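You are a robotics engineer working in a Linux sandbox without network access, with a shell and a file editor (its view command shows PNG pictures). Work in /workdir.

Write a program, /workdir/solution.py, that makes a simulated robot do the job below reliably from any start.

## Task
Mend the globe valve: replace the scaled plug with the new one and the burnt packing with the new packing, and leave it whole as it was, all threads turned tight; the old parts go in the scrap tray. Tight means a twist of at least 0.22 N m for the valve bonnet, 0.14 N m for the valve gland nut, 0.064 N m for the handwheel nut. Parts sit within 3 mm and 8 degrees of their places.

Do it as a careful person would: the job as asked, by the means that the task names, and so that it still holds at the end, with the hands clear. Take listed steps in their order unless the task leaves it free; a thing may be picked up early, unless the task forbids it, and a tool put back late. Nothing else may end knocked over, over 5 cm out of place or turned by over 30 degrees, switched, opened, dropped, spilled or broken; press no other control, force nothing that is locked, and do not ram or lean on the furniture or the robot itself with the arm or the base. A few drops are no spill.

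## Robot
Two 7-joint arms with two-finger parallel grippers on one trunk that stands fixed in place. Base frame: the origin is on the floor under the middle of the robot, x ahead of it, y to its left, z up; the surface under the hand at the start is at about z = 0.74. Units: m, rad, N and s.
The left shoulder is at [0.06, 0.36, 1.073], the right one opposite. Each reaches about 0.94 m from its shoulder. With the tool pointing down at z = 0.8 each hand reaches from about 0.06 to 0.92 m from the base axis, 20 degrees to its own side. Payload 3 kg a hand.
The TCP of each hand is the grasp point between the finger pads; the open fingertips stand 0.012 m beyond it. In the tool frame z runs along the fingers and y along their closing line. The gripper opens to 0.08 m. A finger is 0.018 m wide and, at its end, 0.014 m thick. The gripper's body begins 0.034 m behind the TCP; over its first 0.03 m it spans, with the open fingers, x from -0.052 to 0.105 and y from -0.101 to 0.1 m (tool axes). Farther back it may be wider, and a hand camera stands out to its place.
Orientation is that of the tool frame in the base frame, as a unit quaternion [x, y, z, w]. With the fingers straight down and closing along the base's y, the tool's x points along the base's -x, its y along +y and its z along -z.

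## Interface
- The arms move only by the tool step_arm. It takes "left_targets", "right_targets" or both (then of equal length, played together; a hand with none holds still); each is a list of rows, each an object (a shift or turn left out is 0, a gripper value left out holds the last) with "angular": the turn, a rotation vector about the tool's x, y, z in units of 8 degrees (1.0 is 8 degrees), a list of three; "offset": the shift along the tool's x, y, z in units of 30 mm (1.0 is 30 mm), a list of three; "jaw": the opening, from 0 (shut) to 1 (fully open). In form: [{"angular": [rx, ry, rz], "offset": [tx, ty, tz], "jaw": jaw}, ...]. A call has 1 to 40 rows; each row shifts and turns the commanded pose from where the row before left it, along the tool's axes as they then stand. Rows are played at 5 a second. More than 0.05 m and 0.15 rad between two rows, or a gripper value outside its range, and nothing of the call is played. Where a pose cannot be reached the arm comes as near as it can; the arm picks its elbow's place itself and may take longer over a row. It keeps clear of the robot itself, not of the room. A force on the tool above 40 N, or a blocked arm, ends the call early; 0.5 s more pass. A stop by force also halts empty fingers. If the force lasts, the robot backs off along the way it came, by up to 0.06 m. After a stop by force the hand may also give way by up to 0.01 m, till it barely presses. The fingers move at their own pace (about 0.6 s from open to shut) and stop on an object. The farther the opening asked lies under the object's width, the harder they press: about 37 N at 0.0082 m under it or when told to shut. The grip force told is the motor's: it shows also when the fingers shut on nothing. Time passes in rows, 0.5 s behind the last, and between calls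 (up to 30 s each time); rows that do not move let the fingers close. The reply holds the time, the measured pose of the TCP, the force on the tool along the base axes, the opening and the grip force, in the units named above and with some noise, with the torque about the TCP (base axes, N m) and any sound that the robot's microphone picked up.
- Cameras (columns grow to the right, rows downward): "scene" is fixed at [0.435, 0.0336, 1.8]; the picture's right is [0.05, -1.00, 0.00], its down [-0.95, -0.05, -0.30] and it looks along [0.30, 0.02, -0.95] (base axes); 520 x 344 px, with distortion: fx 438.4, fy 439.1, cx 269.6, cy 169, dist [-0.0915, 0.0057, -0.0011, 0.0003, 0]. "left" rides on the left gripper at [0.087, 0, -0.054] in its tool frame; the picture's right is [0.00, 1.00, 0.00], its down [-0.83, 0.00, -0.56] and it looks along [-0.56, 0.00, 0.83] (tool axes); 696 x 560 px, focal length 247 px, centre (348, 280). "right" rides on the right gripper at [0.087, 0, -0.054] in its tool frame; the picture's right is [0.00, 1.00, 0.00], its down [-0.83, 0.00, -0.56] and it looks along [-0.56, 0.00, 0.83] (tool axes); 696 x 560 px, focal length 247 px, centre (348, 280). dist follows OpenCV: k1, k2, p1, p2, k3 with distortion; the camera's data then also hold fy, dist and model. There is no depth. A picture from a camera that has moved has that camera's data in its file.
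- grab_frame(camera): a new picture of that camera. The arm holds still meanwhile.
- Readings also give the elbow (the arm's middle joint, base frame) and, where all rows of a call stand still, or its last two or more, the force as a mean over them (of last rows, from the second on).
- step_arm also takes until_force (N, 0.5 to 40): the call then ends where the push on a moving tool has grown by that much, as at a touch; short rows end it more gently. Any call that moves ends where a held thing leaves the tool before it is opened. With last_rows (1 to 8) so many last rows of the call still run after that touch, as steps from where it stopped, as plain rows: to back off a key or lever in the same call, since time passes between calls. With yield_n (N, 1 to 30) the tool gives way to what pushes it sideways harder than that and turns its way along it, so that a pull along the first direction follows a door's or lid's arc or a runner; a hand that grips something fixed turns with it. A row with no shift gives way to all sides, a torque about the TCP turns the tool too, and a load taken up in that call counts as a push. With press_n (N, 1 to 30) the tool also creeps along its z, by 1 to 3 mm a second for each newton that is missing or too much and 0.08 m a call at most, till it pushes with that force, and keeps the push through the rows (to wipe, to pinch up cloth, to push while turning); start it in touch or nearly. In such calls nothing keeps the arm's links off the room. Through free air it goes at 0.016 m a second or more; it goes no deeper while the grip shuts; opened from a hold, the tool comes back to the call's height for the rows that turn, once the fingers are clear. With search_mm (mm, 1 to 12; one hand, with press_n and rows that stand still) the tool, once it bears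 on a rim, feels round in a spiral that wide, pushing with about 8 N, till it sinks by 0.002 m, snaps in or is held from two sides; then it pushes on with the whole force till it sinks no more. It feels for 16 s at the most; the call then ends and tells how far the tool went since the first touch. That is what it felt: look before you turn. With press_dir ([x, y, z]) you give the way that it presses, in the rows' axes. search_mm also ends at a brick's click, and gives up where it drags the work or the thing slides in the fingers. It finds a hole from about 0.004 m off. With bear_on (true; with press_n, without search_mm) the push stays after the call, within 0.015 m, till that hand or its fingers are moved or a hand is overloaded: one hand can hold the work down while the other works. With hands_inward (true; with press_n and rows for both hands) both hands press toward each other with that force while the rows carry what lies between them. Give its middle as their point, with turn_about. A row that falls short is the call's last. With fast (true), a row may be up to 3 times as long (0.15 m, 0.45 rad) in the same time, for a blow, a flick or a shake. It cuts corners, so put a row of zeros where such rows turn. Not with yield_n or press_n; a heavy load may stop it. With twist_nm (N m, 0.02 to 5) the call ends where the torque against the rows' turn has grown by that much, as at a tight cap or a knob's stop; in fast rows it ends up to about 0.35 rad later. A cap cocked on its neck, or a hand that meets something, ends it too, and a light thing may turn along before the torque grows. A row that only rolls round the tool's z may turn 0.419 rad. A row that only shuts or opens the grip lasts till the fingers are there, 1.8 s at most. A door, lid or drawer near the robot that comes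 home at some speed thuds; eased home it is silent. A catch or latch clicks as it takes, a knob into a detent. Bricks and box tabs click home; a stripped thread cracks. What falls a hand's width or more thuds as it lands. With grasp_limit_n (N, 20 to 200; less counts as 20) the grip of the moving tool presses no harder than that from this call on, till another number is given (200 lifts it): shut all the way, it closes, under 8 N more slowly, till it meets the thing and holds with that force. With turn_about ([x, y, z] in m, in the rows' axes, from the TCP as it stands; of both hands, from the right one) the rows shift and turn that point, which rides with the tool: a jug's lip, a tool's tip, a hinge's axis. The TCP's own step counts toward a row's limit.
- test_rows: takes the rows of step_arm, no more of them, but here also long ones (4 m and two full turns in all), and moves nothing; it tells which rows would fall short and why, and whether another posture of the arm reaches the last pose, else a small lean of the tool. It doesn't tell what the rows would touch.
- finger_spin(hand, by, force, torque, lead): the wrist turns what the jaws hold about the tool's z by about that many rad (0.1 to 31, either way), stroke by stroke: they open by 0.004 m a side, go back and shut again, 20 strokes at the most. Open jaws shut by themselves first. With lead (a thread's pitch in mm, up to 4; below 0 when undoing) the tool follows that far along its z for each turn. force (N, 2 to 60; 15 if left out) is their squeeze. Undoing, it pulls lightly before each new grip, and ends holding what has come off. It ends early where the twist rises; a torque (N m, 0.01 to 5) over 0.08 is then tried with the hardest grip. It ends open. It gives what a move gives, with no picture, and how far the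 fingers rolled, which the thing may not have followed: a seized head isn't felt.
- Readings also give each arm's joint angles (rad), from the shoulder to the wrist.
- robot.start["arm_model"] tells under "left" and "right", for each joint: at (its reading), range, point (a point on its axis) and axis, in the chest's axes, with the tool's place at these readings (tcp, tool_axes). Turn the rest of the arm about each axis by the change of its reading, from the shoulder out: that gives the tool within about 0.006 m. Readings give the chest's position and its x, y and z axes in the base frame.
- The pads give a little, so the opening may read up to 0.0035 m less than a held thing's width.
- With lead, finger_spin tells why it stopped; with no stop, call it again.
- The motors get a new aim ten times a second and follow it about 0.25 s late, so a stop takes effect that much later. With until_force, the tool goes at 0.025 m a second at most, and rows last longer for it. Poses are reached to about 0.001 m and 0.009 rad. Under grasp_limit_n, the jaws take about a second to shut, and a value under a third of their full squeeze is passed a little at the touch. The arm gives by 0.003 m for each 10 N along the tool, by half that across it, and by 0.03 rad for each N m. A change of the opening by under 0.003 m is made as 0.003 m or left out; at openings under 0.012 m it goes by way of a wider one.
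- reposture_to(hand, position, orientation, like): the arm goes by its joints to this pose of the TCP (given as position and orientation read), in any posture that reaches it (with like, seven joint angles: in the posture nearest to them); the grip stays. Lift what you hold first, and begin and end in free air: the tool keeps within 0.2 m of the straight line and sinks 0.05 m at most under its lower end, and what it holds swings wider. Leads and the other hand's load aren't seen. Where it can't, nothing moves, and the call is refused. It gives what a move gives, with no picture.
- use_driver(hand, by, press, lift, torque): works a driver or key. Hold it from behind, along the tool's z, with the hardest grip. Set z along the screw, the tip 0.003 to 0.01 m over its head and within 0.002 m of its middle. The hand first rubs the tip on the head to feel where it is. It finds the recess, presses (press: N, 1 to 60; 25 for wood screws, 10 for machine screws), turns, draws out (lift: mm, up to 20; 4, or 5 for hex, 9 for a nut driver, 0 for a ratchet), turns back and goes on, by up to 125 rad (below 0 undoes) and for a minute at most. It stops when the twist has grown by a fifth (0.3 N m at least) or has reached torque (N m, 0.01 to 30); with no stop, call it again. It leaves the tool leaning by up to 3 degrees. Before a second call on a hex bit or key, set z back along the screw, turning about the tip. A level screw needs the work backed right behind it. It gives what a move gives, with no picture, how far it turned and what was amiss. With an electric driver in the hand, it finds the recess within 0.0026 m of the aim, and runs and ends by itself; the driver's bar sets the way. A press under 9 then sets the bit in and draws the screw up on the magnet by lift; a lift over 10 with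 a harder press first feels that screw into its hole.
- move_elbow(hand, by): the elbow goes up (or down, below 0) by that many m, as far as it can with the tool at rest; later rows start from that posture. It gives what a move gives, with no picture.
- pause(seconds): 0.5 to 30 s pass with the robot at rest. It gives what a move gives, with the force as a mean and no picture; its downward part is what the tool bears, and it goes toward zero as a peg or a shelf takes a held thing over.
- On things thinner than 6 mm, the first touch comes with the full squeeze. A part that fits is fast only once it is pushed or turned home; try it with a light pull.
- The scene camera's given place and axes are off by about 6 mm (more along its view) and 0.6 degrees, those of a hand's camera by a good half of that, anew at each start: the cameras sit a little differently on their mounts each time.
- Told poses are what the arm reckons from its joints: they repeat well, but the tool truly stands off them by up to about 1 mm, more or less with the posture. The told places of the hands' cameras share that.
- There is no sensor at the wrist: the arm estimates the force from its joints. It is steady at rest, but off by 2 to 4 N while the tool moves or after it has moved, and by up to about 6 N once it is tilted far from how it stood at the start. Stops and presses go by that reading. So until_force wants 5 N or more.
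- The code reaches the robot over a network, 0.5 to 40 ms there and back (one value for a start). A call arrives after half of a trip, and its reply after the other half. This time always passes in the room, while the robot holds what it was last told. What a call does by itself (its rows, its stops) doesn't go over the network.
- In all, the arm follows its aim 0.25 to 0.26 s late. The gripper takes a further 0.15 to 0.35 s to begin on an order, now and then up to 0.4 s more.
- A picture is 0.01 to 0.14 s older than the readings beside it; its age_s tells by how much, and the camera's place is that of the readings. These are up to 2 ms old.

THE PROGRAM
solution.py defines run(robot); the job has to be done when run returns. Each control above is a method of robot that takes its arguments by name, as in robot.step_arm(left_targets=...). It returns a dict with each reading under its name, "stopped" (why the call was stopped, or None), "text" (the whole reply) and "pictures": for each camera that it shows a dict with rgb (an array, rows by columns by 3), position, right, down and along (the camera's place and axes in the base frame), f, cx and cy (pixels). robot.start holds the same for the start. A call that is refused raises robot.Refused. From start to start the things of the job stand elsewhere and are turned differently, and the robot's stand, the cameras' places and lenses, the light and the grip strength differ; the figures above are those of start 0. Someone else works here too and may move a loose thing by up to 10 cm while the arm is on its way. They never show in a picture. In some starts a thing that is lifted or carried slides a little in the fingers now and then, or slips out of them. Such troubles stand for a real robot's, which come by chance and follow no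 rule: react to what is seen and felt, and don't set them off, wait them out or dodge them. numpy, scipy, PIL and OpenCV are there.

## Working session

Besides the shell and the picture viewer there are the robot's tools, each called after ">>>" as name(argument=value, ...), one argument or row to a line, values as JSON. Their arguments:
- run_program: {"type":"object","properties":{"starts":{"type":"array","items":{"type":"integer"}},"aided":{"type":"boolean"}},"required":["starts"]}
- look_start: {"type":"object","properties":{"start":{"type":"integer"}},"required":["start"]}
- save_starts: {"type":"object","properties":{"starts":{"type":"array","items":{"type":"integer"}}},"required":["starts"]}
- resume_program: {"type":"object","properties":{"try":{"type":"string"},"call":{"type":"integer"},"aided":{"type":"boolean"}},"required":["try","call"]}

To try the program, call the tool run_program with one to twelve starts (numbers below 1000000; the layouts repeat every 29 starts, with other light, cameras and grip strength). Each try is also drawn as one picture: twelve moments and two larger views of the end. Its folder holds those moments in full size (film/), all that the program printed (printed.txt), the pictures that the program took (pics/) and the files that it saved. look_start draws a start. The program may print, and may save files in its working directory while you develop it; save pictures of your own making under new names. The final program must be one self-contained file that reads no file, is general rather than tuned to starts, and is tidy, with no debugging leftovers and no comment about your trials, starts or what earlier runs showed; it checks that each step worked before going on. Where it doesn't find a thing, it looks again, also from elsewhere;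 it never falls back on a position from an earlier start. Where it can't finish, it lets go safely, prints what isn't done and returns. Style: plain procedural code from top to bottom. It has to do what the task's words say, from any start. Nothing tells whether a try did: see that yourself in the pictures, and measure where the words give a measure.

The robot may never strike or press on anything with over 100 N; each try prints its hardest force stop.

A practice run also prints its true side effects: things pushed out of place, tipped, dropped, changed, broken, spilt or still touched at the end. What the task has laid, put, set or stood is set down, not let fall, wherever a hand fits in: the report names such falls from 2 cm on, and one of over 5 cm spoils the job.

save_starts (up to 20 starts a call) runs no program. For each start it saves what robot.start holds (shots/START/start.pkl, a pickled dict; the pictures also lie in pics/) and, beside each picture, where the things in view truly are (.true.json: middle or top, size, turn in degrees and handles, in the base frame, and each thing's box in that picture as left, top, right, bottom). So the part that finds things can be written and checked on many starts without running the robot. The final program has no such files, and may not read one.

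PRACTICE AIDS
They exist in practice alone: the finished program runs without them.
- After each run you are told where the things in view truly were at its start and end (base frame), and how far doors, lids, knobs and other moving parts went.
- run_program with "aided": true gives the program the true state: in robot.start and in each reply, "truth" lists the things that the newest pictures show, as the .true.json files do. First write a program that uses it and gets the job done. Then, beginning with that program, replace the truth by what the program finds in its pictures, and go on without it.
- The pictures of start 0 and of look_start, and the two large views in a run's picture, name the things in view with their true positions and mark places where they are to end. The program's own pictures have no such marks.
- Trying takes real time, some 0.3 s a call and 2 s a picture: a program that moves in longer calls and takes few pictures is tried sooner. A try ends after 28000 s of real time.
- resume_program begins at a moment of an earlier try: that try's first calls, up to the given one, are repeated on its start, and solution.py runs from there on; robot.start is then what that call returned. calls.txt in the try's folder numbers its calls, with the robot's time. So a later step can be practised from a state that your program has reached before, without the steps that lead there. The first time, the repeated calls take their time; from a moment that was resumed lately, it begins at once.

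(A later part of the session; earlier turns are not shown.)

```bash
cd /workdir && sed -n 1232,1345p runs/041_start68/log.txt | cut -c1-260; sed -n 1600,1615p runs/041_start68/log.txt | cut -c1-260
```

```text
       | stopped: the jaws are shut, and hold nothing
  #1080 [1488] r step n=1  p=[ 0.6939 -0.1314  0.923 ] yaw=146 t=1 d=[-0.2  0.1 -0.5] F=[-0.1, -0.6, 1.6] Mz=0.08 w=0.0 q3=0.5 q7=-2.0
  #1081 [1490] r fing n=0 {'by': 7, 'force': 30, 'torque': 0.13, 'lead': 0.8} p=[ 0.6939 -0.1315  0.9231] yaw=146 t=1 d=[-0.2  0.  -0.4] F=[0.0, -0.6, 1.6] Mz=0.09 w=0.0 q3=0.5 q7=-2.0
       | fingers rolled: 0.0
       | strokes: 0
       | stopped: the jaws are shut, and hold nothing
  #1082 [1491] r step n=1  p=[ 0.6939 -0.1315  0.9231] yaw=146 t=1 d=[ 0.   0.  -0.4] F=[0.0, -0.6, 1.6] Mz=0.09 w=0.0 q3=0.5 q7=-2.0
  #1083 [1493] r fing n=0 {'by': 7, 'force': 30, 'torque': 0.13, 'lead': 0.8} p=[ 0.6939 -0.1315  0.9231] yaw=146 t=1 d=[ 0.   0.  -0.4] F=[0.0, -0.6, 1.6] Mz=0.09 w=0.0 q3=0.5 q7=-2.0
       | fingers rolled: 0.0
       | strokes: 0
       | stopped: the jaws are shut, and hold nothing
  #1084 [1493] r step n=1  p=[ 0.6939 -0.1315  0.9231] yaw=146 t=1 d=[ 0.   0.  -0.4] F=[0.0, -0.6, 1.6] Mz=0.1 w=0.0 q3=0.5 q7=-2.0
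  #1085 [1495] r fing n=0 {'by': 7, 'force': 30, 'torque': 0.13, 'lead': 0.8} p=[ 0.6939 -0.1315  0.9231] yaw=146 t=1 d=[ 0.   0.  -0.4] F=[0.0, -0.6, 1.6] Mz=0.09 w=0.0 q3=0.5 q7=-2.0
       | fingers rolled: 0.0
       | strokes: 0
       | stopped: the jaws are shut, and hold nothing
  #1086 [1496] r step n=1  p=[ 0.694  -0.1315  0.9244] yaw=146 t=1 d=[0.1 0.  0.9] F=[0.0, -0.1, 1.4] Mz=0.08 w=0.0 q3=0.5 q7=-2.0
  #1087 [1498] r fing n=0 {'by': 7, 'force': 30, 'torque': 0.13, 'lead': 0.8} p=[ 0.694  -0.1315  0.9243] yaw=146 t=1 d=[0.1 0.  0.8] F=[0.0, -0.2, 1.4] Mz=0.06 w=0.0 q3=0.5 q7=-2.0
       | fingers rolled: 0.0
       | strokes: 0
       | stopped: the jaws are shut, and hold nothing
  #1088 [1499] r step n=1  p=[ 0.6939 -0.1314  0.9233] yaw=146 t=1 d=[-0.1  0.1 -0.2] F=[0.0, -1.2, 0.9] Mz=0.05 w=0.0 q3=0.5 q7=-2.0
  #1089 [1501] r fing n=0 {'by': 7, 'force': 30, 'torque': 0.13, 'lead': 0.8} p=[ 0.6939 -0.1314  0.9234] yaw=146 t=1 d=[-0.1  0.1 -0.1] F=[0.0, -1.2, 0.9] Mz=0.05 w=0.0 q3=0.5 q7=-2.0
       | fingers rolled: 0.0
       | strokes: 0
       | stopped: the jaws are shut, and hold nothing
  #1090 [1502] r step n=1  p=[ 0.6939 -0.1314  0.9234] yaw=146 t=1 d=[ 0.   0.  -0.1] F=[0.0, -1.2, 0.9] Mz=0.05 w=0.0 q3=0.5 q7=-2.0
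  #1091 [1504] r fing n=0 {'by': 7, 'force': 30, 'torque': 0.13, 'lead': 0.8} p=[ 0.6939 -0.1314  0.9234] yaw=146 t=1 d=[ 0.   0.  -0.1] F=[0.0, -1.2, 0.9] Mz=0.05 w=0.0 q3=0.5 q7=-2.0
       | fingers rolled: 0.0
       | strokes: 0
       | stopped: the jaws are shut, and hold nothing
  #1092 [1504] r step n=1  p=[ 0.6939 -0.1314  0.9234] yaw=146 t=1 d=[ 0.   0.  -0.1] F=[0.0, -1.2, 0.9] Mz=0.05 w=0.0 q3=0.5 q7=-2.0
  #1093 [1506] r fing n=0 {'by': 7, 'force': 30, 'torque': 0.13, 'lead': 0.8} p=[ 0.6939 -0.1314  0.9234] yaw=146 t=1 d=[ 0.   0.  -0.1] F=[-0.1, -1.2, 0.9] Mz=0.04 w=0.0 q3=0.5 q7=-2.0
       | fingers rolled: 0.0
       | strokes: 0
       | stopped: the jaws are shut, and hold nothing
  #1094 [1507] r step n=1  p=[ 0.6939 -0.1314  0.9234] yaw=146 t=1 d=[ 0.   0.  -0.1] F=[-0.1, -1.3, 0.9] Mz=0.05 w=0.0 q3=0.5 q7=-2.0
  #1095 [1509] r fing n=0 {'by': 7, 'force': 30, 'torque': 0.13, 'lead': 0.8} p=[ 0.6939 -0.1314  0.9234] yaw=146 t=1 d=[ 0.   0.  -0.1] F=[-0.1, -1.2, 1.0] Mz=0.05 w=0.0 q3=0.5 q7=-2.0
       | fingers rolled: 0.0
       | strokes: 0
       | stopped: the jaws are shut, and hold nothing
  #1096 [1510] r step n=1  p=[ 0.6939 -0.1314  0.9234] yaw=146 t=1 d=[ 0.   0.  -0.1] F=[0.0, -1.3, 0.9] Mz=0.05 w=0.0 q3=0.5 q7=-2.0
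  #1097 [1512] r fing n=0 {'by': 7, 'force': 30, 'torque': 0.13, 'lead': 0.8} p=[ 0.6939 -0.1314  0.9234] yaw=146 t=1 d=[ 0.   0.  -0.1] F=[-0.1, -1.2, 1.0] Mz=0.05 w=0.0 q3=0.5 q7=-2.0
       | fingers rolled: 0.0
       | strokes: 0
       | stopped: the jaws are shut, and hold nothing
  #1098 [1512] r step n=1  p=[ 0.6939 -0.1314  0.9234] yaw=146 t=1 d=[ 0.   0.  -0.1] F=[-0.1, -1.2, 1.0] Mz=0.05 w=0.0 q3=0.5 q7=-2.0
  #1099 [1514] r fing n=0 {'by': 7, 'force': 30, 'torque': 0.13, 'lead': 0.8} p=[ 0.6939 -0.1314  0.9234] yaw=146 t=1 d=[ 0.   0.  -0.1] F=[0.0, -1.3, 1.0] Mz=0.05 w=0.0 q3=0.5 q7=-2.0
       | fingers rolled: 0.0
       | strokes: 0
       | stopped: the jaws are shut, and hold nothing
  #1100 [1515] r step n=1  p=[ 0.694  -0.1317  0.9246] yaw=146 t=1 d=[ 0.1 -0.3  1.1] F=[0.5, -0.5, 1.1] Mz=0.06 w=0.0 q3=0.5 q7=-2.0
  #1101 [1517] r fing n=0 {'by': 7, 'force': 30, 'torque': 0.13, 'lead': 0.8} p=[ 0.694  -0.1316  0.9245] yaw=146 t=1 d=[ 0.1 -0.2  1. ] F=[0.5, -0.6, 1.1] Mz=0.07 w=0.0 q3=0.5 q7=-2.0
       | fingers rolled: 0.0
       | strokes: 0
       | stopped: the jaws are shut, and hold nothing
  #1102 [1518] r step n=1  p=[ 0.6939 -0.1316  0.9233] yaw=146 t=1 d=[-0.1  0.  -0.2] F=[1.4, -0.6, 0.8] Mz=0.14 w=0.0 q3=0.5 q7=-2.0
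 < Setback tighten the nut does not get tight
!! Setback while trying to tighten the handwheel nut: the nut does not get tight.
> make_safe t=1518
  #1103 [1518] r step n=1  p=[ 0.6937 -0.1322  0.9696] yaw=146 t=1 d=[-0.3 -0.6 -0.4] F=[1.6, -0.6, 0.8] Mz=0.08 w=0.0 q3=0.5 q7=-2.0
 > release_wheel t=1518
   #1104 [1519] r step n=1  p=[ 0.6934 -0.1322  1.0298] yaw=146 t=1 d=[-0.6 -0.6 -0.2] F=[2.5, 0.0, 1.0] Mz=0.08 w=0.0 q3=0.5 q7=-2.1
   #1106 [1522] r step n=9  p=[ 0.3893 -0.5104  1.1012] yaw=0 t=0 d=[-0.9 -0.3 -1.9] F=[0.3, 0.6, 1.2] Mz=0.05 w=0.0 q3=0.2 q7=-0.5
   #1107 [1523] l step n=1  p=[ 0.682  -0.1162  0.8992] yaw=-80 t=84 d=[0.5 0.1 1.2] F=[-2.1, -0.8, 0.2] Mz=0.48 w=0.08 q3=0.6 q7=-2.6
   #1108 [1524] l step n=2  p=[ 0.6699 -0.0479  0.9285] yaw=-80 t=84 d=[ 0.6 -0.6  0.5] F=[-0.6, -1.4, -0.1] Mz=0.36 w=0.08 q3=0.6 q7=-2.6
   #1109 [1524] l step n=1  p=[ 0.6692 -0.0468  0.9703] yaw=-80 t=84 d=[-0.1  0.5  0.3] F=[-0.7, -1.3, 0.6] Mz=0.37 w=0.08 q3=0.7 q7=-2.5
   #1110 [1525] l step n=1  p=[ 0.6701 -0.047   1.0312] yaw=-80 t=84 d=[0.8 0.3 1.2] F=[-0.4, -0.5, 0.9] Mz=0.39 w=0.08 q3=0.7 q7=-2.4
   #1112 [1528] l step n=11  p=[0.39   0.5105 1.1041] yaw=0 t=0 d=[0.  0.6 1. ] F=[-1.0, -0.5, 0.2] Mz=0.09 w=0.08 q3=0.4 q7=-0.7
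> hold_wheel left t=1528
  #1114 [1531] l step n=12  p=[ 0.6754 -0.0883  1.0307] yaw=-80 t=84 d=[-0.1 -0.6  0.7] F=[-2.0, -1.5, -0.8] Mz=0.52 w=0.08 q3=0.7 q7=-2.4
  #1115 [1532] l step n=2  p=[ 0.6757 -0.0872  0.9498] yaw=-80 t=84 d=[0.2 0.5 1.8] F=[-1.9, -1.4, -0.1] Mz=0.47 w=0.08 q3=0.7 q7=-2.5
  #1117 pic left
@V 0.54 [ 0.6814 -0.1199] [0.4 0.1]
  #1118 [1534] l step n=1  p=[ 0.6813 -0.1164  0.919 ] yaw=-80 t=84 d=[0.4 0.6 1. ] F=[-2.1, -1.2, 1.1] Mz=0.38 w=0.08 q3=0.7 q7=-2.6
  #1119 [1535] l step n=5 {'until_force': 10} p=[ 0.6812 -0.1171  0.8982] yaw=-80 t=84 d=[ 0.3 -0.1  0.2] F=[-0.6, -1.0, 0.4] Mz=0.19 w=0.08 q3=0.7 q7=-2.6
  #1120 [1537] l step n=1  p=[ 0.6811 -0.1171  0.8982] yaw=-80 t=84 d=[ 0.2 -0.1  0.2] F=[-0.7, -1.1, 0.4] Mz=0.25 w=0.0544 q3=0.7 q7=-2.6
 #1122 [1539] r step n=9  p=[ 0.6812 -0.12    0.9696] yaw=21 t=0 d=[-0.2 -0.1 -0.4] F=[0.3, -1.0, 2.2] Mz=0.05 w=0.03 q3=0.6 q7=0.2
 #1123 [1540] r step n=1  p=[ 0.6804 -0.1194  0.9512] yaw=21 t=0 d=[-1.   0.5 -0.8] F=[2.1, -0.9, 1.5] Mz=0.15 w=0.03 q3=0.6 q7=0.2
 #1125 pic right
@V 0.71 [ 0.6802 -0.1207] [-0.8 -0.7]
 #1126 [1542] r step n=3  p=[ 0.681  -0.1199  0.9519] yaw=66 t=0 d=[-0.4  0.  -0.1] F=[1.0, -0.3, 3.1] Mz=0.12 w=0.03 q3=0.7 q7=-0.5
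 #1127 [1543] r step n=1  p=[ 0.6793 -0.1202  0.9354] yaw=66 t=0 d=[-0.9  0.5 -0.1] F=[0.8, 0.3, 1.0] Mz=0.11 w=0.03 q3=0.7 q7=-0.5
 #1128 [1544] r step n=3 {'until_force': 8} p=[ 0.68   -0.1205  0.923 ] yaw=66 t=0 d=[-0.2  0.2 -0.5] F=[1.0, -0.1, 2.8] Mz=0.01 w=0.03 q3=0.7 q7=-0.5
> tighten right nut 0.13 t=1544
  #1129 [1545] r step n=1  p=[ 0.6801 -0.1205  0.9231] yaw=66 t=0 d=[-0.1  0.2 -0.4] F=[1.0, 0.0, 3.0] Mz=0.03 w=0.0161 q3=0.7 q7=-0.5
  #1130 [1575] r fing n=0 {'by': 7, 'force': 30, 'torque': 0.13, 'lead': 0.8} p=[ 0.6802 -0.1209  0.9237] yaw=66 t=0 d=[-0.  -0.2  0.2] F=[0.9, -0.1, 1.1] Mz=0.07 w=0.0261 q3=0.3 q7=0.1
       | fingers rolled: 6.999
       | strokes: 4
  #1131 [1576] r step n=1  p=[ 0.6803 -0.1207  0.9232] yaw=25 t=1 d=[ 0.1  0.2 -0.3] F=[0.1, -0.1, 2.9] Mz=0.08 w=0.0261 q3=0.4 q7=0.1
  #1132 [1602] r fing n=0 {'by': 7, 'force': 30, 'torque': 0.13, 'lead': 0.8} p=[ 0.6825 -0.1217  0.9224] yaw=25 t=1 d=[ 2.3 -0.8 -1.1] F=[-0.7, 0.1, 0.9] Mz=0.06 w=0.0032 q3=0.5 q7=-1.1
       | fingers rolled: 1.92
       | strokes: 2
       | stopped: the grip shut on nothing
  #1133 [1603] r step n=1  p=[ 0.6824 -0.1218  0.9229] yaw=95 t=0 d=[-0.1 -0.1 -0.6] F=[-0.7, 0.8, -1.1] Mz=0.01 w=0.0032 q3=0.5 q7=-1.1
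  #1134 [1618] r fing n=0 {'by': 7, 'force': 30, 'torque': 0.13, 'lead': 0.8} p=[ 0.6819 -0.1207  0.923 ] yaw=95 t=0 d=[-0.6  1.  -0.5] F=[1.3, -2.0, 1.6] Mz=0.03 w=0.01 q3=0.3 q7=0.2
       | fingers rolled: 1.431
       | strokes: 3
       | stopped: the twist at the wrist rose to the torque asked for
  #1135 [1619] r step n=1  p=[ 0.6819 -0.1207  0.923 ] yaw=13 t=1 d=[ 0.   0.  -0.5] F=[1.3, -1.9, 1.6] Mz=0.03 w=0.01 q3=0.3 q7=0.2
  #1136 [1678] r fing n=0 {'by': 7, 'force': 30, 'torque': 0.13, 'lead': 0.8} p=[ 0.6814 -0.1208  0.9262] yaw=13 t=1 d=[-0.5 -0.1  2.7] F=[1.3, -1.1, 2.4] Mz=0.05 w=0.01 q3=0.5 q7=-1.6
       | fingers rolled: 6.999
       | strokes: 7
  #1137 [1678] r step n=1  p=[ 0.6803 -0.1208  0.9239] yaw=125 t=1 d=[-1.1  0.   0.4] F=[2.8, 1.2, 1.7] Mz=0.09 w=0.01 q3=0.5 q7=-1.6
  #1138 [1710] r fing n=0 {'by': 7, 'force': 30, 'torque': 0.13, 'lead': 0.8} p=[ 0.6812 -0.1208  0.9236] yaw=125 t=1 d=[-0.2  0.   0.1] F=[0.3, 0.7, 1.6] Mz=-0.04 w=0.0089 q3=0.4 q7=-1.0
       | fingers rolled: 6.999
       | strokes: 4
  #1139 [1710] r step n=1  p=[ 0.6812 -0.1208  0.9236] yaw=84 t=2 d=[0.  0.  0.1] F=[0.3, 0.7, 1.6] Mz=-0.03 w=0.0089 q3=0.4 q7=-1.0
  #1140 [1742] r fing n=0 {'by': 7, 'force': 30, 'torque': 0.13, 'lead': 0.8} p=[ 0.6807 -0.121   0.9235] yaw=84 t=2 d=[-0.5 -0.2  0. ] F=[-0.1, -0.2, 0.8] Mz=0.0 w=0.01 q3=0.2 q7=-0.3
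       | fingers rolled: 6.999
       | strokes: 4
  #1141 [1743] r step n=1  p=[ 0.6807 -0.121   0.9235] yaw=43 t=2 d=[0. 0. 0.] F=[-0.2, -0.2, 0.7] Mz=-0.01 w=0.01 q3=0.2 q7=-0.3
  #1142 [1774] r fing n=0 {'by': 7, 'force': 30, 'torque': 0.13, 'lead': 0.8} p=[ 0.6815 -0.1204  0.924 ] yaw=43 t=2 d=[0.8 0.6 0.5] F=[1.0, 0.3, 1.2] Mz=0.1 w=0.01 q3=-0.0 q7=0.3
       | fingers rolled: 6.999
  #1363 [2367] r step n=11  p=[ 0.6823 -0.1214  0.9232] yaw=-44 t=0 d=[ 1.  -0.  -0.3] F=[2.7, 1.0, 0.9] Mz=-0.02 w=0.0169 q3=1.4 q7=1.7
  #1364 [2371] r step n=13  p=[ 0.6818 -0.1213  0.9233] yaw=198 t=0 d=[ 0.5  0.1 -0.2] F=[2.5, 0.2, 2.2] Mz=0.0 w=0.0169 q3=1.6 q7=-2.4
  #1365 [2373] r step n=8  p=[ 0.6815 -0.1213  0.9232] yaw=29 t=0 d=[0.2 0.1 0.1] F=[3.6, 1.1, 1.0] Mz=0.06 w=0.0169 q3=1.5 q7=0.5
  #1366 [2375] r step n=3  p=[ 0.6815 -0.1212  0.9226] yaw=77 t=0 d=[ 0.2  0.2 -0.5] F=[2.5, -1.5, 1.0] Mz=-0.04 w=0.0279 q3=1.5 q7=-0.3
> tighten right nut 0.13 t=2375
  #1367 [2376] r step n=1  p=[ 0.6816 -0.1212  0.9227] yaw=77 t=0 d=[ 0.3  0.2 -0.4] F=[2.2, -0.3, 0.9] Mz=0.03 w=0.0168 q3=1.5 q7=-0.3
  #1368 [2392] r fing n=0 {'by': 7, 'force': 30, 'torque': 0.13, 'lead': 0.8} p=[ 0.682  -0.1219  0.9228] yaw=77 t=0 d=[ 0.7 -0.5 -0.3] F=[0.4, 1.0, 1.1] Mz=0.09 w=0.0271 q3=1.4 q7=0.0
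       | fingers rolled: 1.292
       | strokes: 2
       | stopped: the twist at the wrist rose to the torque asked for
  #1369 [2393] r step n=1  p=[ 0.6821 -0.1221  0.9239] yaw=54 t=1 d=[ 0.1 -0.2  0.4] F=[1.5, 1.5, 0.8] Mz=0.06 w=0.0271 q3=1.4 q7=0.0
  #1370 [2404] r fing n=0 {'by': 7, 'force': 30, 'torque': 0.13, 'lead': 0.8} p=[ 0.682  -0.1222  0.9239] yaw=54 t=1 d=[ 0.  -0.3  0.4] F=[0.6, 0.7, 1.4] Mz=-0.01 w=0.0262 q3=1.4 q7=0.0
       | fingers rolled: 0.035
       | strokes: 2
       | stopped: the twist at the wrist rose to the torque asked for
> release_wheel t=2404
```

```bash
cd /workdir && sed -n 396,406p runs/041_start60/log.txt | cut -c1-260; sed -n 960,970p runs/040_start54/log.txt | cut -c1-260;  sed -n 813,822p runs/041_start66/log.txt | cut -c1-260; sed -n 630,642p runs/040_start53/log.txt | cut -c1-260
```

```text
    #381 [506] l step n=3  p=[0.3926 0.082  0.8206] yaw=-40 t=0 d=[ 0.8 -0.4  0.6] F=[0.6, 0.0, 1.9] Mz=0.03 w=0.0797 q3=0.1 q7=0.1
    #383 pic left
@L old packing False [0.26, 0.26]
    #384 [510] l step n=3  p=[0.3918 0.0821 0.9702] yaw=-40 t=0 d=[-0.  -0.3  0.2] F=[0.9, -2.3, 0.4] Mz=-0.04 w=0.0797 q3=0.2 q7=-0.0
    #385 test left hand would fall short: row 2 (row 2: joint 2, 4 at its end (1 is at the shoulder); short by 0.043 m and 0.035 rad; no clear posture reaches the l
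    #387 [511] l step n=2  p=[0.393  0.0828 1.0503] yaw=-40 t=0 d=[1.2 0.4 0.3] F=[0.4, -1.2, -0.2] Mz=-0.07 w=0.0797 q3=0.1 q7=-0.0
    #388 [513] l repo n=0  p=[0.2241 0.2674 1.05  ] yaw=-40 t=0 d=[-167.7  185.     0. ] F=[1.6, -2.2, 2.5] Mz=-0.04 w=0.0797 q3=0.3 q7=-0.3
    #389 [514] l step n=2  p=[0.2236 0.2675 1.0373] yaw=-29 t=0 d=[-0.4 -0.4 67.3] F=[0.2, -0.3, 1.6] Mz=-0.05 w=0.0797 q3=0.6 q7=-0.6
         | left hand out of reach, approached as far as the arm can: row 1 (row 1: the arm would meet the robot's body; short by 0.028 m and 0.0 rad)
   < Setback inspect the left arm did not get through: out of reach
  < Setback search_table the left arm did not get through: out of reach
    #1005 [1185] r step n=2  p=[ 0.49   -0.0961  0.9699] yaw=31 t=0 d=[-0.9  1.  -0.1] F=[0.0, -0.8, 0.7] Mz=0.13 w=0.0798 q3=0.2 q7=0.0
    #1006 [1187] r step n=3  p=[ 0.4906 -0.0972  0.8201] yaw=31 t=0 d=[-0.3 -0.1  0.1] F=[-0.6, -0.7, 1.5] Mz=0.1 w=0.0798 q3=0.1 q7=0.1
    #1008 pic right
@L new packing False [0.09, 0.17]
    #1009 [1190] r step n=3  p=[ 0.4909 -0.0974  0.9696] yaw=31 t=0 d=[ 0.  -0.3 -0.4] F=[-1.8, -0.8, -0.1] Mz=0.02 w=0.0798 q3=0.2 q7=0.0
    #1010 test right hand would fall short: row 2 (row 2: joint 2, 4 at its end (1 is at the shoulder); short by 0.055 m and 0.052 rad; no clear posture reaches the 
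    #1012 [1191] r step n=2  p=[ 0.4909 -0.0968  1.0502] yaw=31 t=0 d=[0.  0.3 0.2] F=[-0.2, 0.1, -0.1] Mz=-0.06 w=0.0798 q3=0.2 q7=-0.0
    #1013 [1194] r repo n=0  p=[ 0.2327 -0.3155  1.0503] yaw=31 t=0 d=[-258.2 -218.4    0.3] F=[0.4, 0.0, 1.9] Mz=0.11 w=0.0798 q3=0.4 q7=-0.5
    #1014 [1195] r step n=2  p=[ 0.2322 -0.3152  1.0477] yaw=15 t=0 d=[-0.3  0.  77.7] F=[0.3, 0.1, 1.8] Mz=0.0 w=0.0798 q3=0.5 q7=-0.6
         | right hand out of reach, approached as far as the arm can: row 1 (row 1: the arm would meet the robot's body; short by 0.038 m and 0.0 rad)
   < Setback inspect the right arm did not get through: out of reach
    #833 [1038] r step n=3  p=[ 0.4488 -0.1085  0.8206] yaw=33 t=0 d=[0.5 0.5 0.6] F=[-0.4, 1.2, 1.3] Mz=0.05 w=0.0797 q3=0.0 q7=0.0
    #835 pic right
@L new packing False [0.01, 0.01]
    #836 [1041] r step n=3  p=[ 0.4484 -0.1088  0.9696] yaw=33 t=0 d=[ 0.1  0.2 -0.4] F=[1.9, -0.7, 1.3] Mz=-0.12 w=0.0797 q3=0.1 q7=-0.0
    #837 test right hand would fall short: row 2 (row 2: the arm would meet the robot's body; short by 0.015 m and 0.035 rad; no clear posture reaches the last pose
    #839 [1042] r step n=2  p=[ 0.4484 -0.1091  1.0497] yaw=33 t=0 d=[ 0.1 -0.1 -0.3] F=[0.4, -0.3, 1.9] Mz=-0.09 w=0.0797 q3=0.1 q7=-0.0
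    #840 [1044] r repo n=0  p=[ 0.2864 -0.3516  1.0497] yaw=33 t=0 d=[-161.9 -242.6   -0.3] F=[0.6, -1.6, 2.4] Mz=-0.1 w=0.0797 q3=0.0 q7=-0.0
    #841 [1046] r step n=2  p=[ 0.2868 -0.3517  0.9759] yaw=2 t=0 d=[1.2 0.3 5.9] F=[0.8, 0.4, 1.3] Mz=-0.04 w=0.0797 q3=1.1 q7=-0.9
         | right hand out of reach, approached as far as the arm can: row 2 (row 2: joint 2, 4 at its end (1 is at the shoulder); short by 0.006 m and 0.0 rad)
   < Setback inspect the right arm did not get through: out of reach
        | stopped in row 29 (right hand): touch
   #571 [784] r step n=1  p=[ 0.5755 -0.1308  0.7562] yaw=35 t=26 d=[ 0.3 -0.4 -0.2] F=[-2.1, 0.9, 1.4] Mz=-0.02 w=0.0306 q3=0.4 q7=-0.9
   #572 [785] r step n=1  p=[ 0.5755 -0.1309  0.7562] yaw=35 t=26 d=[ 0.3 -0.5 -0.2] F=[-2.1, 0.8, 1.4] Mz=-0.02 w=0.0166 q3=0.4 q7=-0.9
   #573 [786] r step n=1  p=[ 0.5752 -0.131   0.7858] yaw=35 t=26 d=[-0.  -0.6 -0.6] F=[-0.5, 1.6, -0.6] Mz=0.06 w=0.0166 q3=0.4 q7=-0.9
 > set_down right t=786
   #575 pic right
@g new packing [-3.2  0.  10. ] err=[ 1.9 -0.2  0.2] tilt=90/90
@G new packing [-3.2  0.  10.5] -63.9 err=[ 2.1 -0.  -0.2] tilt=90/90
   #577 [789] r step n=5  p=[ 0.5757 -0.1308  0.9696] yaw=35 t=26 d=[ 0.5 -0.4 -0.4] F=[-0.7, 0.7, 0.5] Mz=-0.01 w=0.0166 q3=0.0 q7=-0.5
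   #579 [792] r step n=11  p=[0.5212 0.0369 0.9695] yaw=221 t=49 d=[ 0.5  0.3 -0.5] F=[-1.8, -0.4, 0.4] Mz=0.05 w=0.0166 q3=0.3 q7=-3.4
   #580 [793] r step n=5  p=[0.5216 0.0377 0.9044] yaw=221 t=49 d=[  0.9   1.1 131.7] F=[-1.9, 0.7, 1.4] Mz=-0.04 w=0.0166 q3=0.0 q7=-3.1
        | right hand out of reach, approached as far as the arm can: row 2 (row 2: joint 6 at its end (1 is at the shoulder); short by 0.013 m and 0.0 rad)
  < Setback set_down the right arm did not get through: out of reach
```

```bash
cd /workdir && sed -n 1130,1228p runs/041_start68/log.txt | cut -c1-200 | grep -v "^ *| \(fingers\|strokes\)"
```

```text
   #985 [1305] r step n=1  p=[ 0.682  -0.1191  0.9235] yaw=21 t=0 d=[-0.3  0.1  0. ] F=[2.0, -1.2, -0.4] Mz=-0.02 w=0.0454 q3=0.0 q7=0.0
 > search_table nut t=1305
   #986 [1306] r step n=1  p=[ 0.6819 -0.1193  0.9698] yaw=21 t=0 d=[-0.4 -0.1 -0.2] F=[0.5, -0.8, 0.1] Mz=-0.04 w=0.0454 q3=0.0 q7=0.0
   #987 [1306] r step n=1  p=[ 0.6818 -0.1194  1.0297] yaw=21 t=0 d=[-0.5 -0.2 -0.3] F=[1.3, 0.4, -0.2] Mz=0.13 w=0.0454 q3=0.1 q7=0.0
   #989 [1309] r step n=9  p=[ 0.3899 -0.5095  1.1039] yaw=0 t=0 d=[-0.3  0.6  0.8] F=[0.6, 1.9, 1.3] Mz=0.02 w=0.0454 q3=-0.3 q7=-0.2
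   #991 [1310] l step n=6  p=[0.4832 0.1808 0.9896] yaw=0 t=0 d=[-0.1 -0.6 -0.4] F=[-0.3, -0.4, 0.2] Mz=0.28 w=0.0796 q3=-0.0 q7=0.4
   #993 pic left
   #995 [1313] l step n=4  p=[0.6635 0.2121 0.9896] yaw=0 t=0 d=[ 0.2  0.7 -0.4] F=[-1.0, -0.3, 0.1] Mz=0.2 w=0.0796 q3=-0.1 q7=0.2
   #997 pic left
   #999 [1315] l step n=4  p=[0.6336 0.0012 0.9899] yaw=0 t=0 d=[ 0.3 -0.2 -0.1] F=[-0.9, 0.5, -0.1] Mz=0.08 w=0.0796 q3=-0.0 q7=0.6
   #1001 pic left
   #1003 [1318] l step n=4  p=[ 0.4343 -0.0683  0.9894] yaw=0 t=0 d=[ 1.   0.3 -0.6] F=[-1.1, -0.2, 0.0] Mz=0.16 w=0.0796 q3=0.1 q7=0.9
   #1005 pic left
   #1006 [1321] l step n=1  p=[ 0.4334 -0.069   1.03  ] yaw=0 t=0 d=[ 0.1 -0.4  0. ] F=[-0.8, 0.0, 0.1] Mz=0.29 w=0.0796 q3=0.1 q7=0.9
   #1008 [1324] l step n=10  p=[0.3902 0.5092 1.1027] yaw=0 t=0 d=[ 0.2 -0.7 -0.4] F=[-0.9, 0.0, -0.6] Mz=0.26 w=0.0796 q3=-0.6 q7=-0.1
   #1010 [1326] r step n=5  p=[ 0.4829 -0.3183  0.99  ] yaw=-0 t=0 d=[-0.4  0.3  0. ] F=[1.7, -0.5, 2.6] Mz=0.0 w=0.08 q3=-0.1 q7=0.1
   #1012 pic right
   #1014 [1328] r step n=3  p=[ 0.6532 -0.3194  0.9907] yaw=-0 t=0 d=[-0.1 -0.8  0.7] F=[0.8, 0.1, 2.2] Mz=-0.02 w=0.08 q3=-0.1 q7=0.1
   #1016 pic right
@P nut [(0.87, 0.556, -0.233, 0), (0.48, 0.652, -0.321, 0), (0.39, 0.747, 0.166, 180), (0.22, 0.67, -0.381, 90)]
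  > inspect nut t=1329
    #1018 [1332] r step n=3  p=[ 0.5361 -0.2392  0.9693] yaw=14 t=0 d=[-0.9 -1.  -0.7] F=[2.4, -1.3, 1.3] Mz=0.01 w=0.08 q3=0.0 q7=0.0
    #1019 [1333] r step n=3  p=[ 0.5364 -0.2383  0.8208] yaw=14 t=0 d=[-0.6 -0.1  0.8] F=[-0.2, 0.8, 2.0] Mz=-0.02 w=0.08 q3=0.0 q7=0.0
    #1021 pic right
@L nut True [0.81, 0.87] err=[-3.6 -1.2  0.5] tilt=0/180 0.74
> fetch nut t=1334
 > pick_up right nut 0.24895129258299975 0.0 0 t=1334
   #1023 [1338] r step n=3  p=[ 0.5365 -0.2384  0.9698] yaw=14 t=0 d=[-0.5 -0.2 -0.2] F=[2.3, 0.3, 0.8] Mz=-0.01 w=0.08 q3=0.0 q7=0.0
   #1025 [1339] r step n=1  p=[ 0.5553 -0.2351  0.9702] yaw=14 t=0 d=[-0.1 -0.9  0.2] F=[0.4, 1.4, 1.8] Mz=0.03 w=0.0297 q3=0.0 q7=0.0
   #1026 [1340] r step n=3  p=[ 0.5554 -0.2345  0.8038] yaw=14 t=0 d=[ 0.  -0.3  0.8] F=[1.2, -1.1, 1.8] Mz=0.05 w=0.0297 q3=0.0 q7=0.0
   #1028 pic right
@L nut True [0.8, 0.86] err=[-3.1 -1.1  0.5] tilt=0/180 0.74
   #1029 [1342] r step n=1  p=[ 0.5562 -0.2339  0.7784] yaw=14 t=0 d=[0.3 0.2 0.4] F=[0.5, -0.1, 0.6] Mz=0.02 w=0.0297 q3=0.0 q7=0.0
   #1030 [1348] r step n=29 {'until_force': 6} p=[ 0.5557 -0.2339  0.7523] yaw=14 t=0 d=[-0.2  0.2  3.3] F=[0.7, -0.5, 1.2] Mz=0.04 w=0.0297 q3=0.0 q7=0.0
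        | stopped in row 28 (right hand): touch
   #1031 [1349] r step n=1  p=[ 0.5556 -0.2339  0.7533] yaw=14 t=0 d=[-0.3  0.2 -0.2] F=[0.6, -0.3, 1.5] Mz=0.01 w=0.0297 q3=0.0 q7=0.0
   #1032 [1350] r step n=1  p=[ 0.5556 -0.234   0.7533] yaw=14 t=0 d=[-0.3  0.1 -0.2] F=[1.2, 0.0, 1.6] Mz=0.06 w=0.0166 q3=0.0 q7=0.0
   #1033 [1351] r step n=1  p=[ 0.5556 -0.234   0.7838] yaw=14 t=0 d=[-0.3  0.1  0.3] F=[0.6, 0.5, 1.8] Mz=-0.03 w=0.0166 q3=0.0 q7=0.0
> hold_wheel left t=1351
  #1034 [1352] r step n=5  p=[ 0.5554 -0.2335  0.9704] yaw=14 t=0 d=[-0.5  0.6  0.4] F=[0.6, 0.5, 0.8] Mz=-0.05 w=0.0161 q3=0.0 q7=0.0
  #1036 [1354] r step n=3  p=[ 0.5125 -0.3389  0.9707] yaw=0 t=0 d=[0.2 0.3 0.7] F=[0.0, 1.1, 2.1] Mz=0.03 w=0.0161 q3=-0.1 q7=0.1
  #1037 [1357] l repo n=0  p=[0.3899 0.5093 1.1029] yaw=0 t=0 d=[-0.1 -0.6 -0.2] F=[-0.2, -0.7, -0.1] Mz=0.2 w=0.0796 q3=0.4 q7=-0.7
  #1039 [1360] l step n=12  p=[ 0.6771 -0.0849  1.0321] yaw=-80 t=84 d=[0.5 1.8 2.1] F=[-0.7, -0.3, 0.7] Mz=0.23 w=0.0796 q3=0.7 q7=-2.4
  #1040 [1361] l step n=2  p=[ 0.6771 -0.0857  0.9497] yaw=-80 t=84 d=[0.5 1.  1.7] F=[-0.9, -1.0, 1.7] Mz=0.33 w=0.0796 q3=0.7 q7=-2.5
  #1042 pic left
@V 0.57 [ 0.682  -0.1192] [-0.   0.8]
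  #1043 [1363] l step n=1  p=[ 0.6813 -0.1151  0.919 ] yaw=-80 t=84 d=[-0.2  1.2  1. ] F=[-0.9, -0.9, 0.6] Mz=0.14 w=0.0796 q3=0.6 q7=-2.6
  #1044 [1366] l step n=5 {'until_force': 10} p=[ 0.681  -0.1166  0.8992] yaw=-80 t=84 d=[-0.5 -0.3  1.2] F=[-1.9, -0.3, 1.5] Mz=0.57 w=0.0796 q3=0.6 q7=-2.6
  #1045 [1367] l step n=1  p=[ 0.6811 -0.1165  0.8991] yaw=-80 t=84 d=[-0.4 -0.2  1.1] F=[-1.8, -0.4, 1.5] Mz=0.56 w=0.0544 q3=0.6 q7=-2.6
> lower_onto right 0.1738 0.1755 3.4549647647751 t=1367
  #1047 [1370] r step n=7  p=[ 0.6822 -0.1194  0.9698] yaw=21 t=0 d=[ 0.5 -0.1 -0.2] F=[1.4, -0.3, 1.7] Mz=-0.09 w=0.0161 q3=0.1 q7=0.0
  #1048 [1370] r step n=1  p=[ 0.6823 -0.1192  0.9536] yaw=21 t=0 d=[ 0.6  0.1 -0.2] F=[0.6, 0.0, 2.6] Mz=-0.04 w=0.0161 q3=0.1 q7=0.0
  #1050 pic right
@V 0.7 [ 0.6813 -0.1202] [-0.7 -0.2]
@g nut [-0.3 -0.  13.3] err=[-2.5 -1.2 -0.2] tilt=0/180
@G nut [-0.3 -0.  13.3] 0.0 err=[-2.5 -1.2 -0.2] tilt=0/180
  #1051 [1374] r step n=11  p=[ 0.6819 -0.1205  0.9533] yaw=198 t=0 d=[ 0.4 -0.4 -0.5] F=[0.5, -0.9, 1.6] Mz=-0.05 w=0.0161 q3=0.6 q7=-2.9
  #1052 [1375] r step n=1  p=[ 0.6816 -0.12    0.9345] yaw=198 t=0 d=[ 0.1  0.1 -0.3] F=[1.1, -0.9, 1.4] Mz=0.07 w=0.0161 q3=0.6 q7=-2.9
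  #1053 [1376] r step n=4 {'until_force': 6} p=[ 0.6818 -0.1197  0.9287] yaw=198 t=0 d=[0.3 0.4 4.6] F=[1.6, -1.1, 2.0] Mz=0.02 w=0.0161 q3=0.6 q7=-2.8
       | stopped in row 4 (right hand): touch
> screw_down right nut 6 0.0007999999999999998 t=1376
  #1054 [1380] r step n=14  p=[ 0.6813 -0.1194  0.9276] yaw=-67 t=0 d=[0.1 0.6 0.3] F=[1.0, 1.1, 3.0] Mz=0.01 w=0.0161 q3=-0.2 q7=1.5
  #1055 [1384] r step n=14  p=[ 0.6807 -0.12    0.9272] yaw=198 t=0 d=[-0.6  0.2 -0. ] F=[-1.0, 0.0, 1.6] Mz=0.07 w=0.0158 q3=0.6 q7=-2.8
  #1056 [1386] r step n=12  p=[ 0.6821 -0.1208  0.9272] yaw=-67 t=0 d=[ 0.8 -0.6  0.6] F=[1.5, -2.4, 3.3] Mz=-0.08 w=0.0158 q3=-0.2 q7=1.5
  #1057 [1390] r step n=14  p=[ 0.6813 -0.1203  0.9267] yaw=198 t=0 d=[ 0.  -0.1  0.1] F=[1.2, 0.1, 0.7] Mz=-0.04 w=0.0158 q3=0.6 q7=-2.8
  #1058 [1393] r step n=12  p=[ 0.6811 -0.1204  0.9262] yaw=-67 t=0 d=[-0.2 -0.2  0.2] F=[0.4, 0.7, 2.4] Mz=-0.02 w=0.0158 q3=-0.2 q7=1.5
  #1059 [1397] r step n=14  p=[ 0.6811 -0.1201  0.9257] yaw=198 t=0 d=[-0.2  0.1 -0.3] F=[0.5, 0.1, 1.2] Mz=0.04 w=0.0158 q3=0.6 q7=-2.9
  #1060 [1400] r step n=12  p=[ 0.6814 -0.12    0.9257] yaw=-67 t=0 d=[0.1 0.2 0.3] F=[1.3, -0.4, 0.8] Mz=-0.05 w=0.0158 q3=-0.2 q7=1.5
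  #1061 [1404] r step n=14  p=[ 0.6812 -0.1201  0.9254] yaw=198 t=0 d=[-0.1  0.1 -0. ] F=[0.7, 0.2, 1.5] Mz=-0.06 w=0.0158 q3=0.6 q7=-2.8
  #1062 [1407] r step n=12  p=[ 0.6813 -0.1199  0.9254] yaw=-67 t=0 d=[0.  0.3 0.5] F=[2.0, 0.1, 4.0] Mz=0.04 w=0.0158 q3=-0.2 q7=1.5
  #1063 [1411] r step n=14  p=[ 0.6808 -0.12    0.9252] yaw=198 t=0 d=[-0.5  0.2  0.3] F=[2.4, 0.4, 0.4] Mz=0.01 w=0.0158 q3=0.6 q7=-2.8
  #1064 [1414] r step n=12  p=[ 0.6819 -0.1206  0.9252] yaw=-67 t=0 d=[ 0.6 -0.4  0.9] F=[1.6, 0.3, 4.3] Mz=0.02 w=0.0158 q3=-0.2 q7=1.5
  #1065 [1418] r step n=14  p=[ 0.6817 -0.1202  0.9245] yaw=198 t=0 d=[0.4 0.  0.2] F=[2.7, 0.5, 3.0] Mz=-0.02 w=0.0161 q3=0.6 q7=-2.9
  #1066 [1421] r step n=12  p=[ 0.6817 -0.1206  0.9245] yaw=-67 t=0 d=[ 0.4 -0.4  0.8] F=[1.4, 1.0, 3.8] Mz=0.04 w=0.0161 q3=-0.2 q7=1.5
  #1067 [1425] r step n=14  p=[ 0.6814 -0.1205  0.9243] yaw=198 t=0 d=[ 0.1 -0.3  0.6] F=[2.2, 0.0, 2.7] Mz=0.02 w=0.0161 q3=0.6 q7=-2.8
  #1068 [1428] r step n=11  p=[ 0.6817 -0.1203  0.9241] yaw=-54 t=0 d=[ 0.4 -0.1  1. ] F=[0.4, -0.1, 4.3] Mz=0.03 w=0.0161 q3=-0.1 q7=1.3
  #1069 [1430] r step n=6  p=[ 0.681  -0.1203  0.9229] yaw=65 t=0 d=[-0.3 -0.1 -0.2] F=[1.7, -0.3, 0.9] Mz=-0.01 w=0.0281 q3=0.2 q7=-0.7
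> tighten right nut 0.13 t=1430
  #1070 [1431] r step n=1  p=[ 0.6807 -0.1201  0.9227] yaw=65 t=0 d=[-0.6  0.1 -0.4] F=[0.9, -0.9, 0.5] Mz=-0.03 w=0.0168 q3=0.2 q7=-0.7
  #1071 [1476] r fing n=0 {'by': 7, 'force': 30, 'torque': 0.13, 'lead': 0.8} p=[ 0.6936 -0.1317  0.9218] yaw=65 t=0 d=[ 12.3 -11.5  -1.3] F=[1.7, -2.1, 0.7] Mz=0.02 w=0.0 q3=0.4 q7=-2.0
       | stopped: the grip shut on nothing
  #1072 [1477] r step n=1  p=[ 0.6938 -0.1311  0.9241] yaw=146 t=1 d=[0.2 0.6 0.6] F=[3.4, -2.7, 0.0] Mz=0.05 w=0.0 q3=0.5 q7=-2.0
  #1073 [1479] r fing n=0 {'by': 7, 'force': 30, 'torque': 0.13, 'lead': 0.8} p=[ 0.6938 -0.1313  0.9242] yaw=146 t=1 d=[0.2 0.4 0.7] F=[2.4, -1.7, 0.1] Mz=0.05 w=0.0 q3=0.5 q7=-2.0
       | stopped: the jaws are shut, and hold nothing
  #1074 [1480] r step n=1  p=[ 0.6938 -0.1311  0.9231] yaw=146 t=1 d=[ 0.   0.2 -0.4] F=[1.9, -0.6, 0.2] Mz=0.03 w=0.0 q3=0.5 q7=-2.0
  #1075 [1482] r fing n=0 {'by': 7, 'force': 30, 'torque': 0.13, 'lead': 0.8} p=[ 0.6939 -0.1312  0.9231] yaw=146 t=1 d=[ 0.1  0.1 -0.4] F=[1.9, -0.6, 0.2] Mz=0.02 w=0.0 q3=0.5 q7=-2.0
       | stopped: the jaws are shut, and hold nothing
  #1076 [1482] r step n=1  p=[ 0.6939 -0.1312  0.9232] yaw=146 t=1 d=[ 0.   0.  -0.3] F=[1.8, -0.5, 0.2] Mz=0.03 w=0.0 q3=0.5 q7=-2.0
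  #1077 [1484] r fing n=0 {'by': 7, 'force': 30, 'torque': 0.13, 'lead': 0.8} p=[ 0.6939 -0.1312  0.9231] yaw=146 t=1 d=[ 0.   0.  -0.4] F=[1.9, -0.6, 0.2] Mz=0.04 w=0.0 q3=0.5 q7=-2.0
       | stopped: the jaws are shut, and hold nothing
  #1078 [1485] r step n=1  p=[ 0.6941 -0.1315  0.9244] yaw=146 t=1 d=[ 0.2 -0.3  0.9] F=[1.4, -0.5, 0.6] Mz=0.02 w=0.0 q3=0.5 q7=-2.0
```

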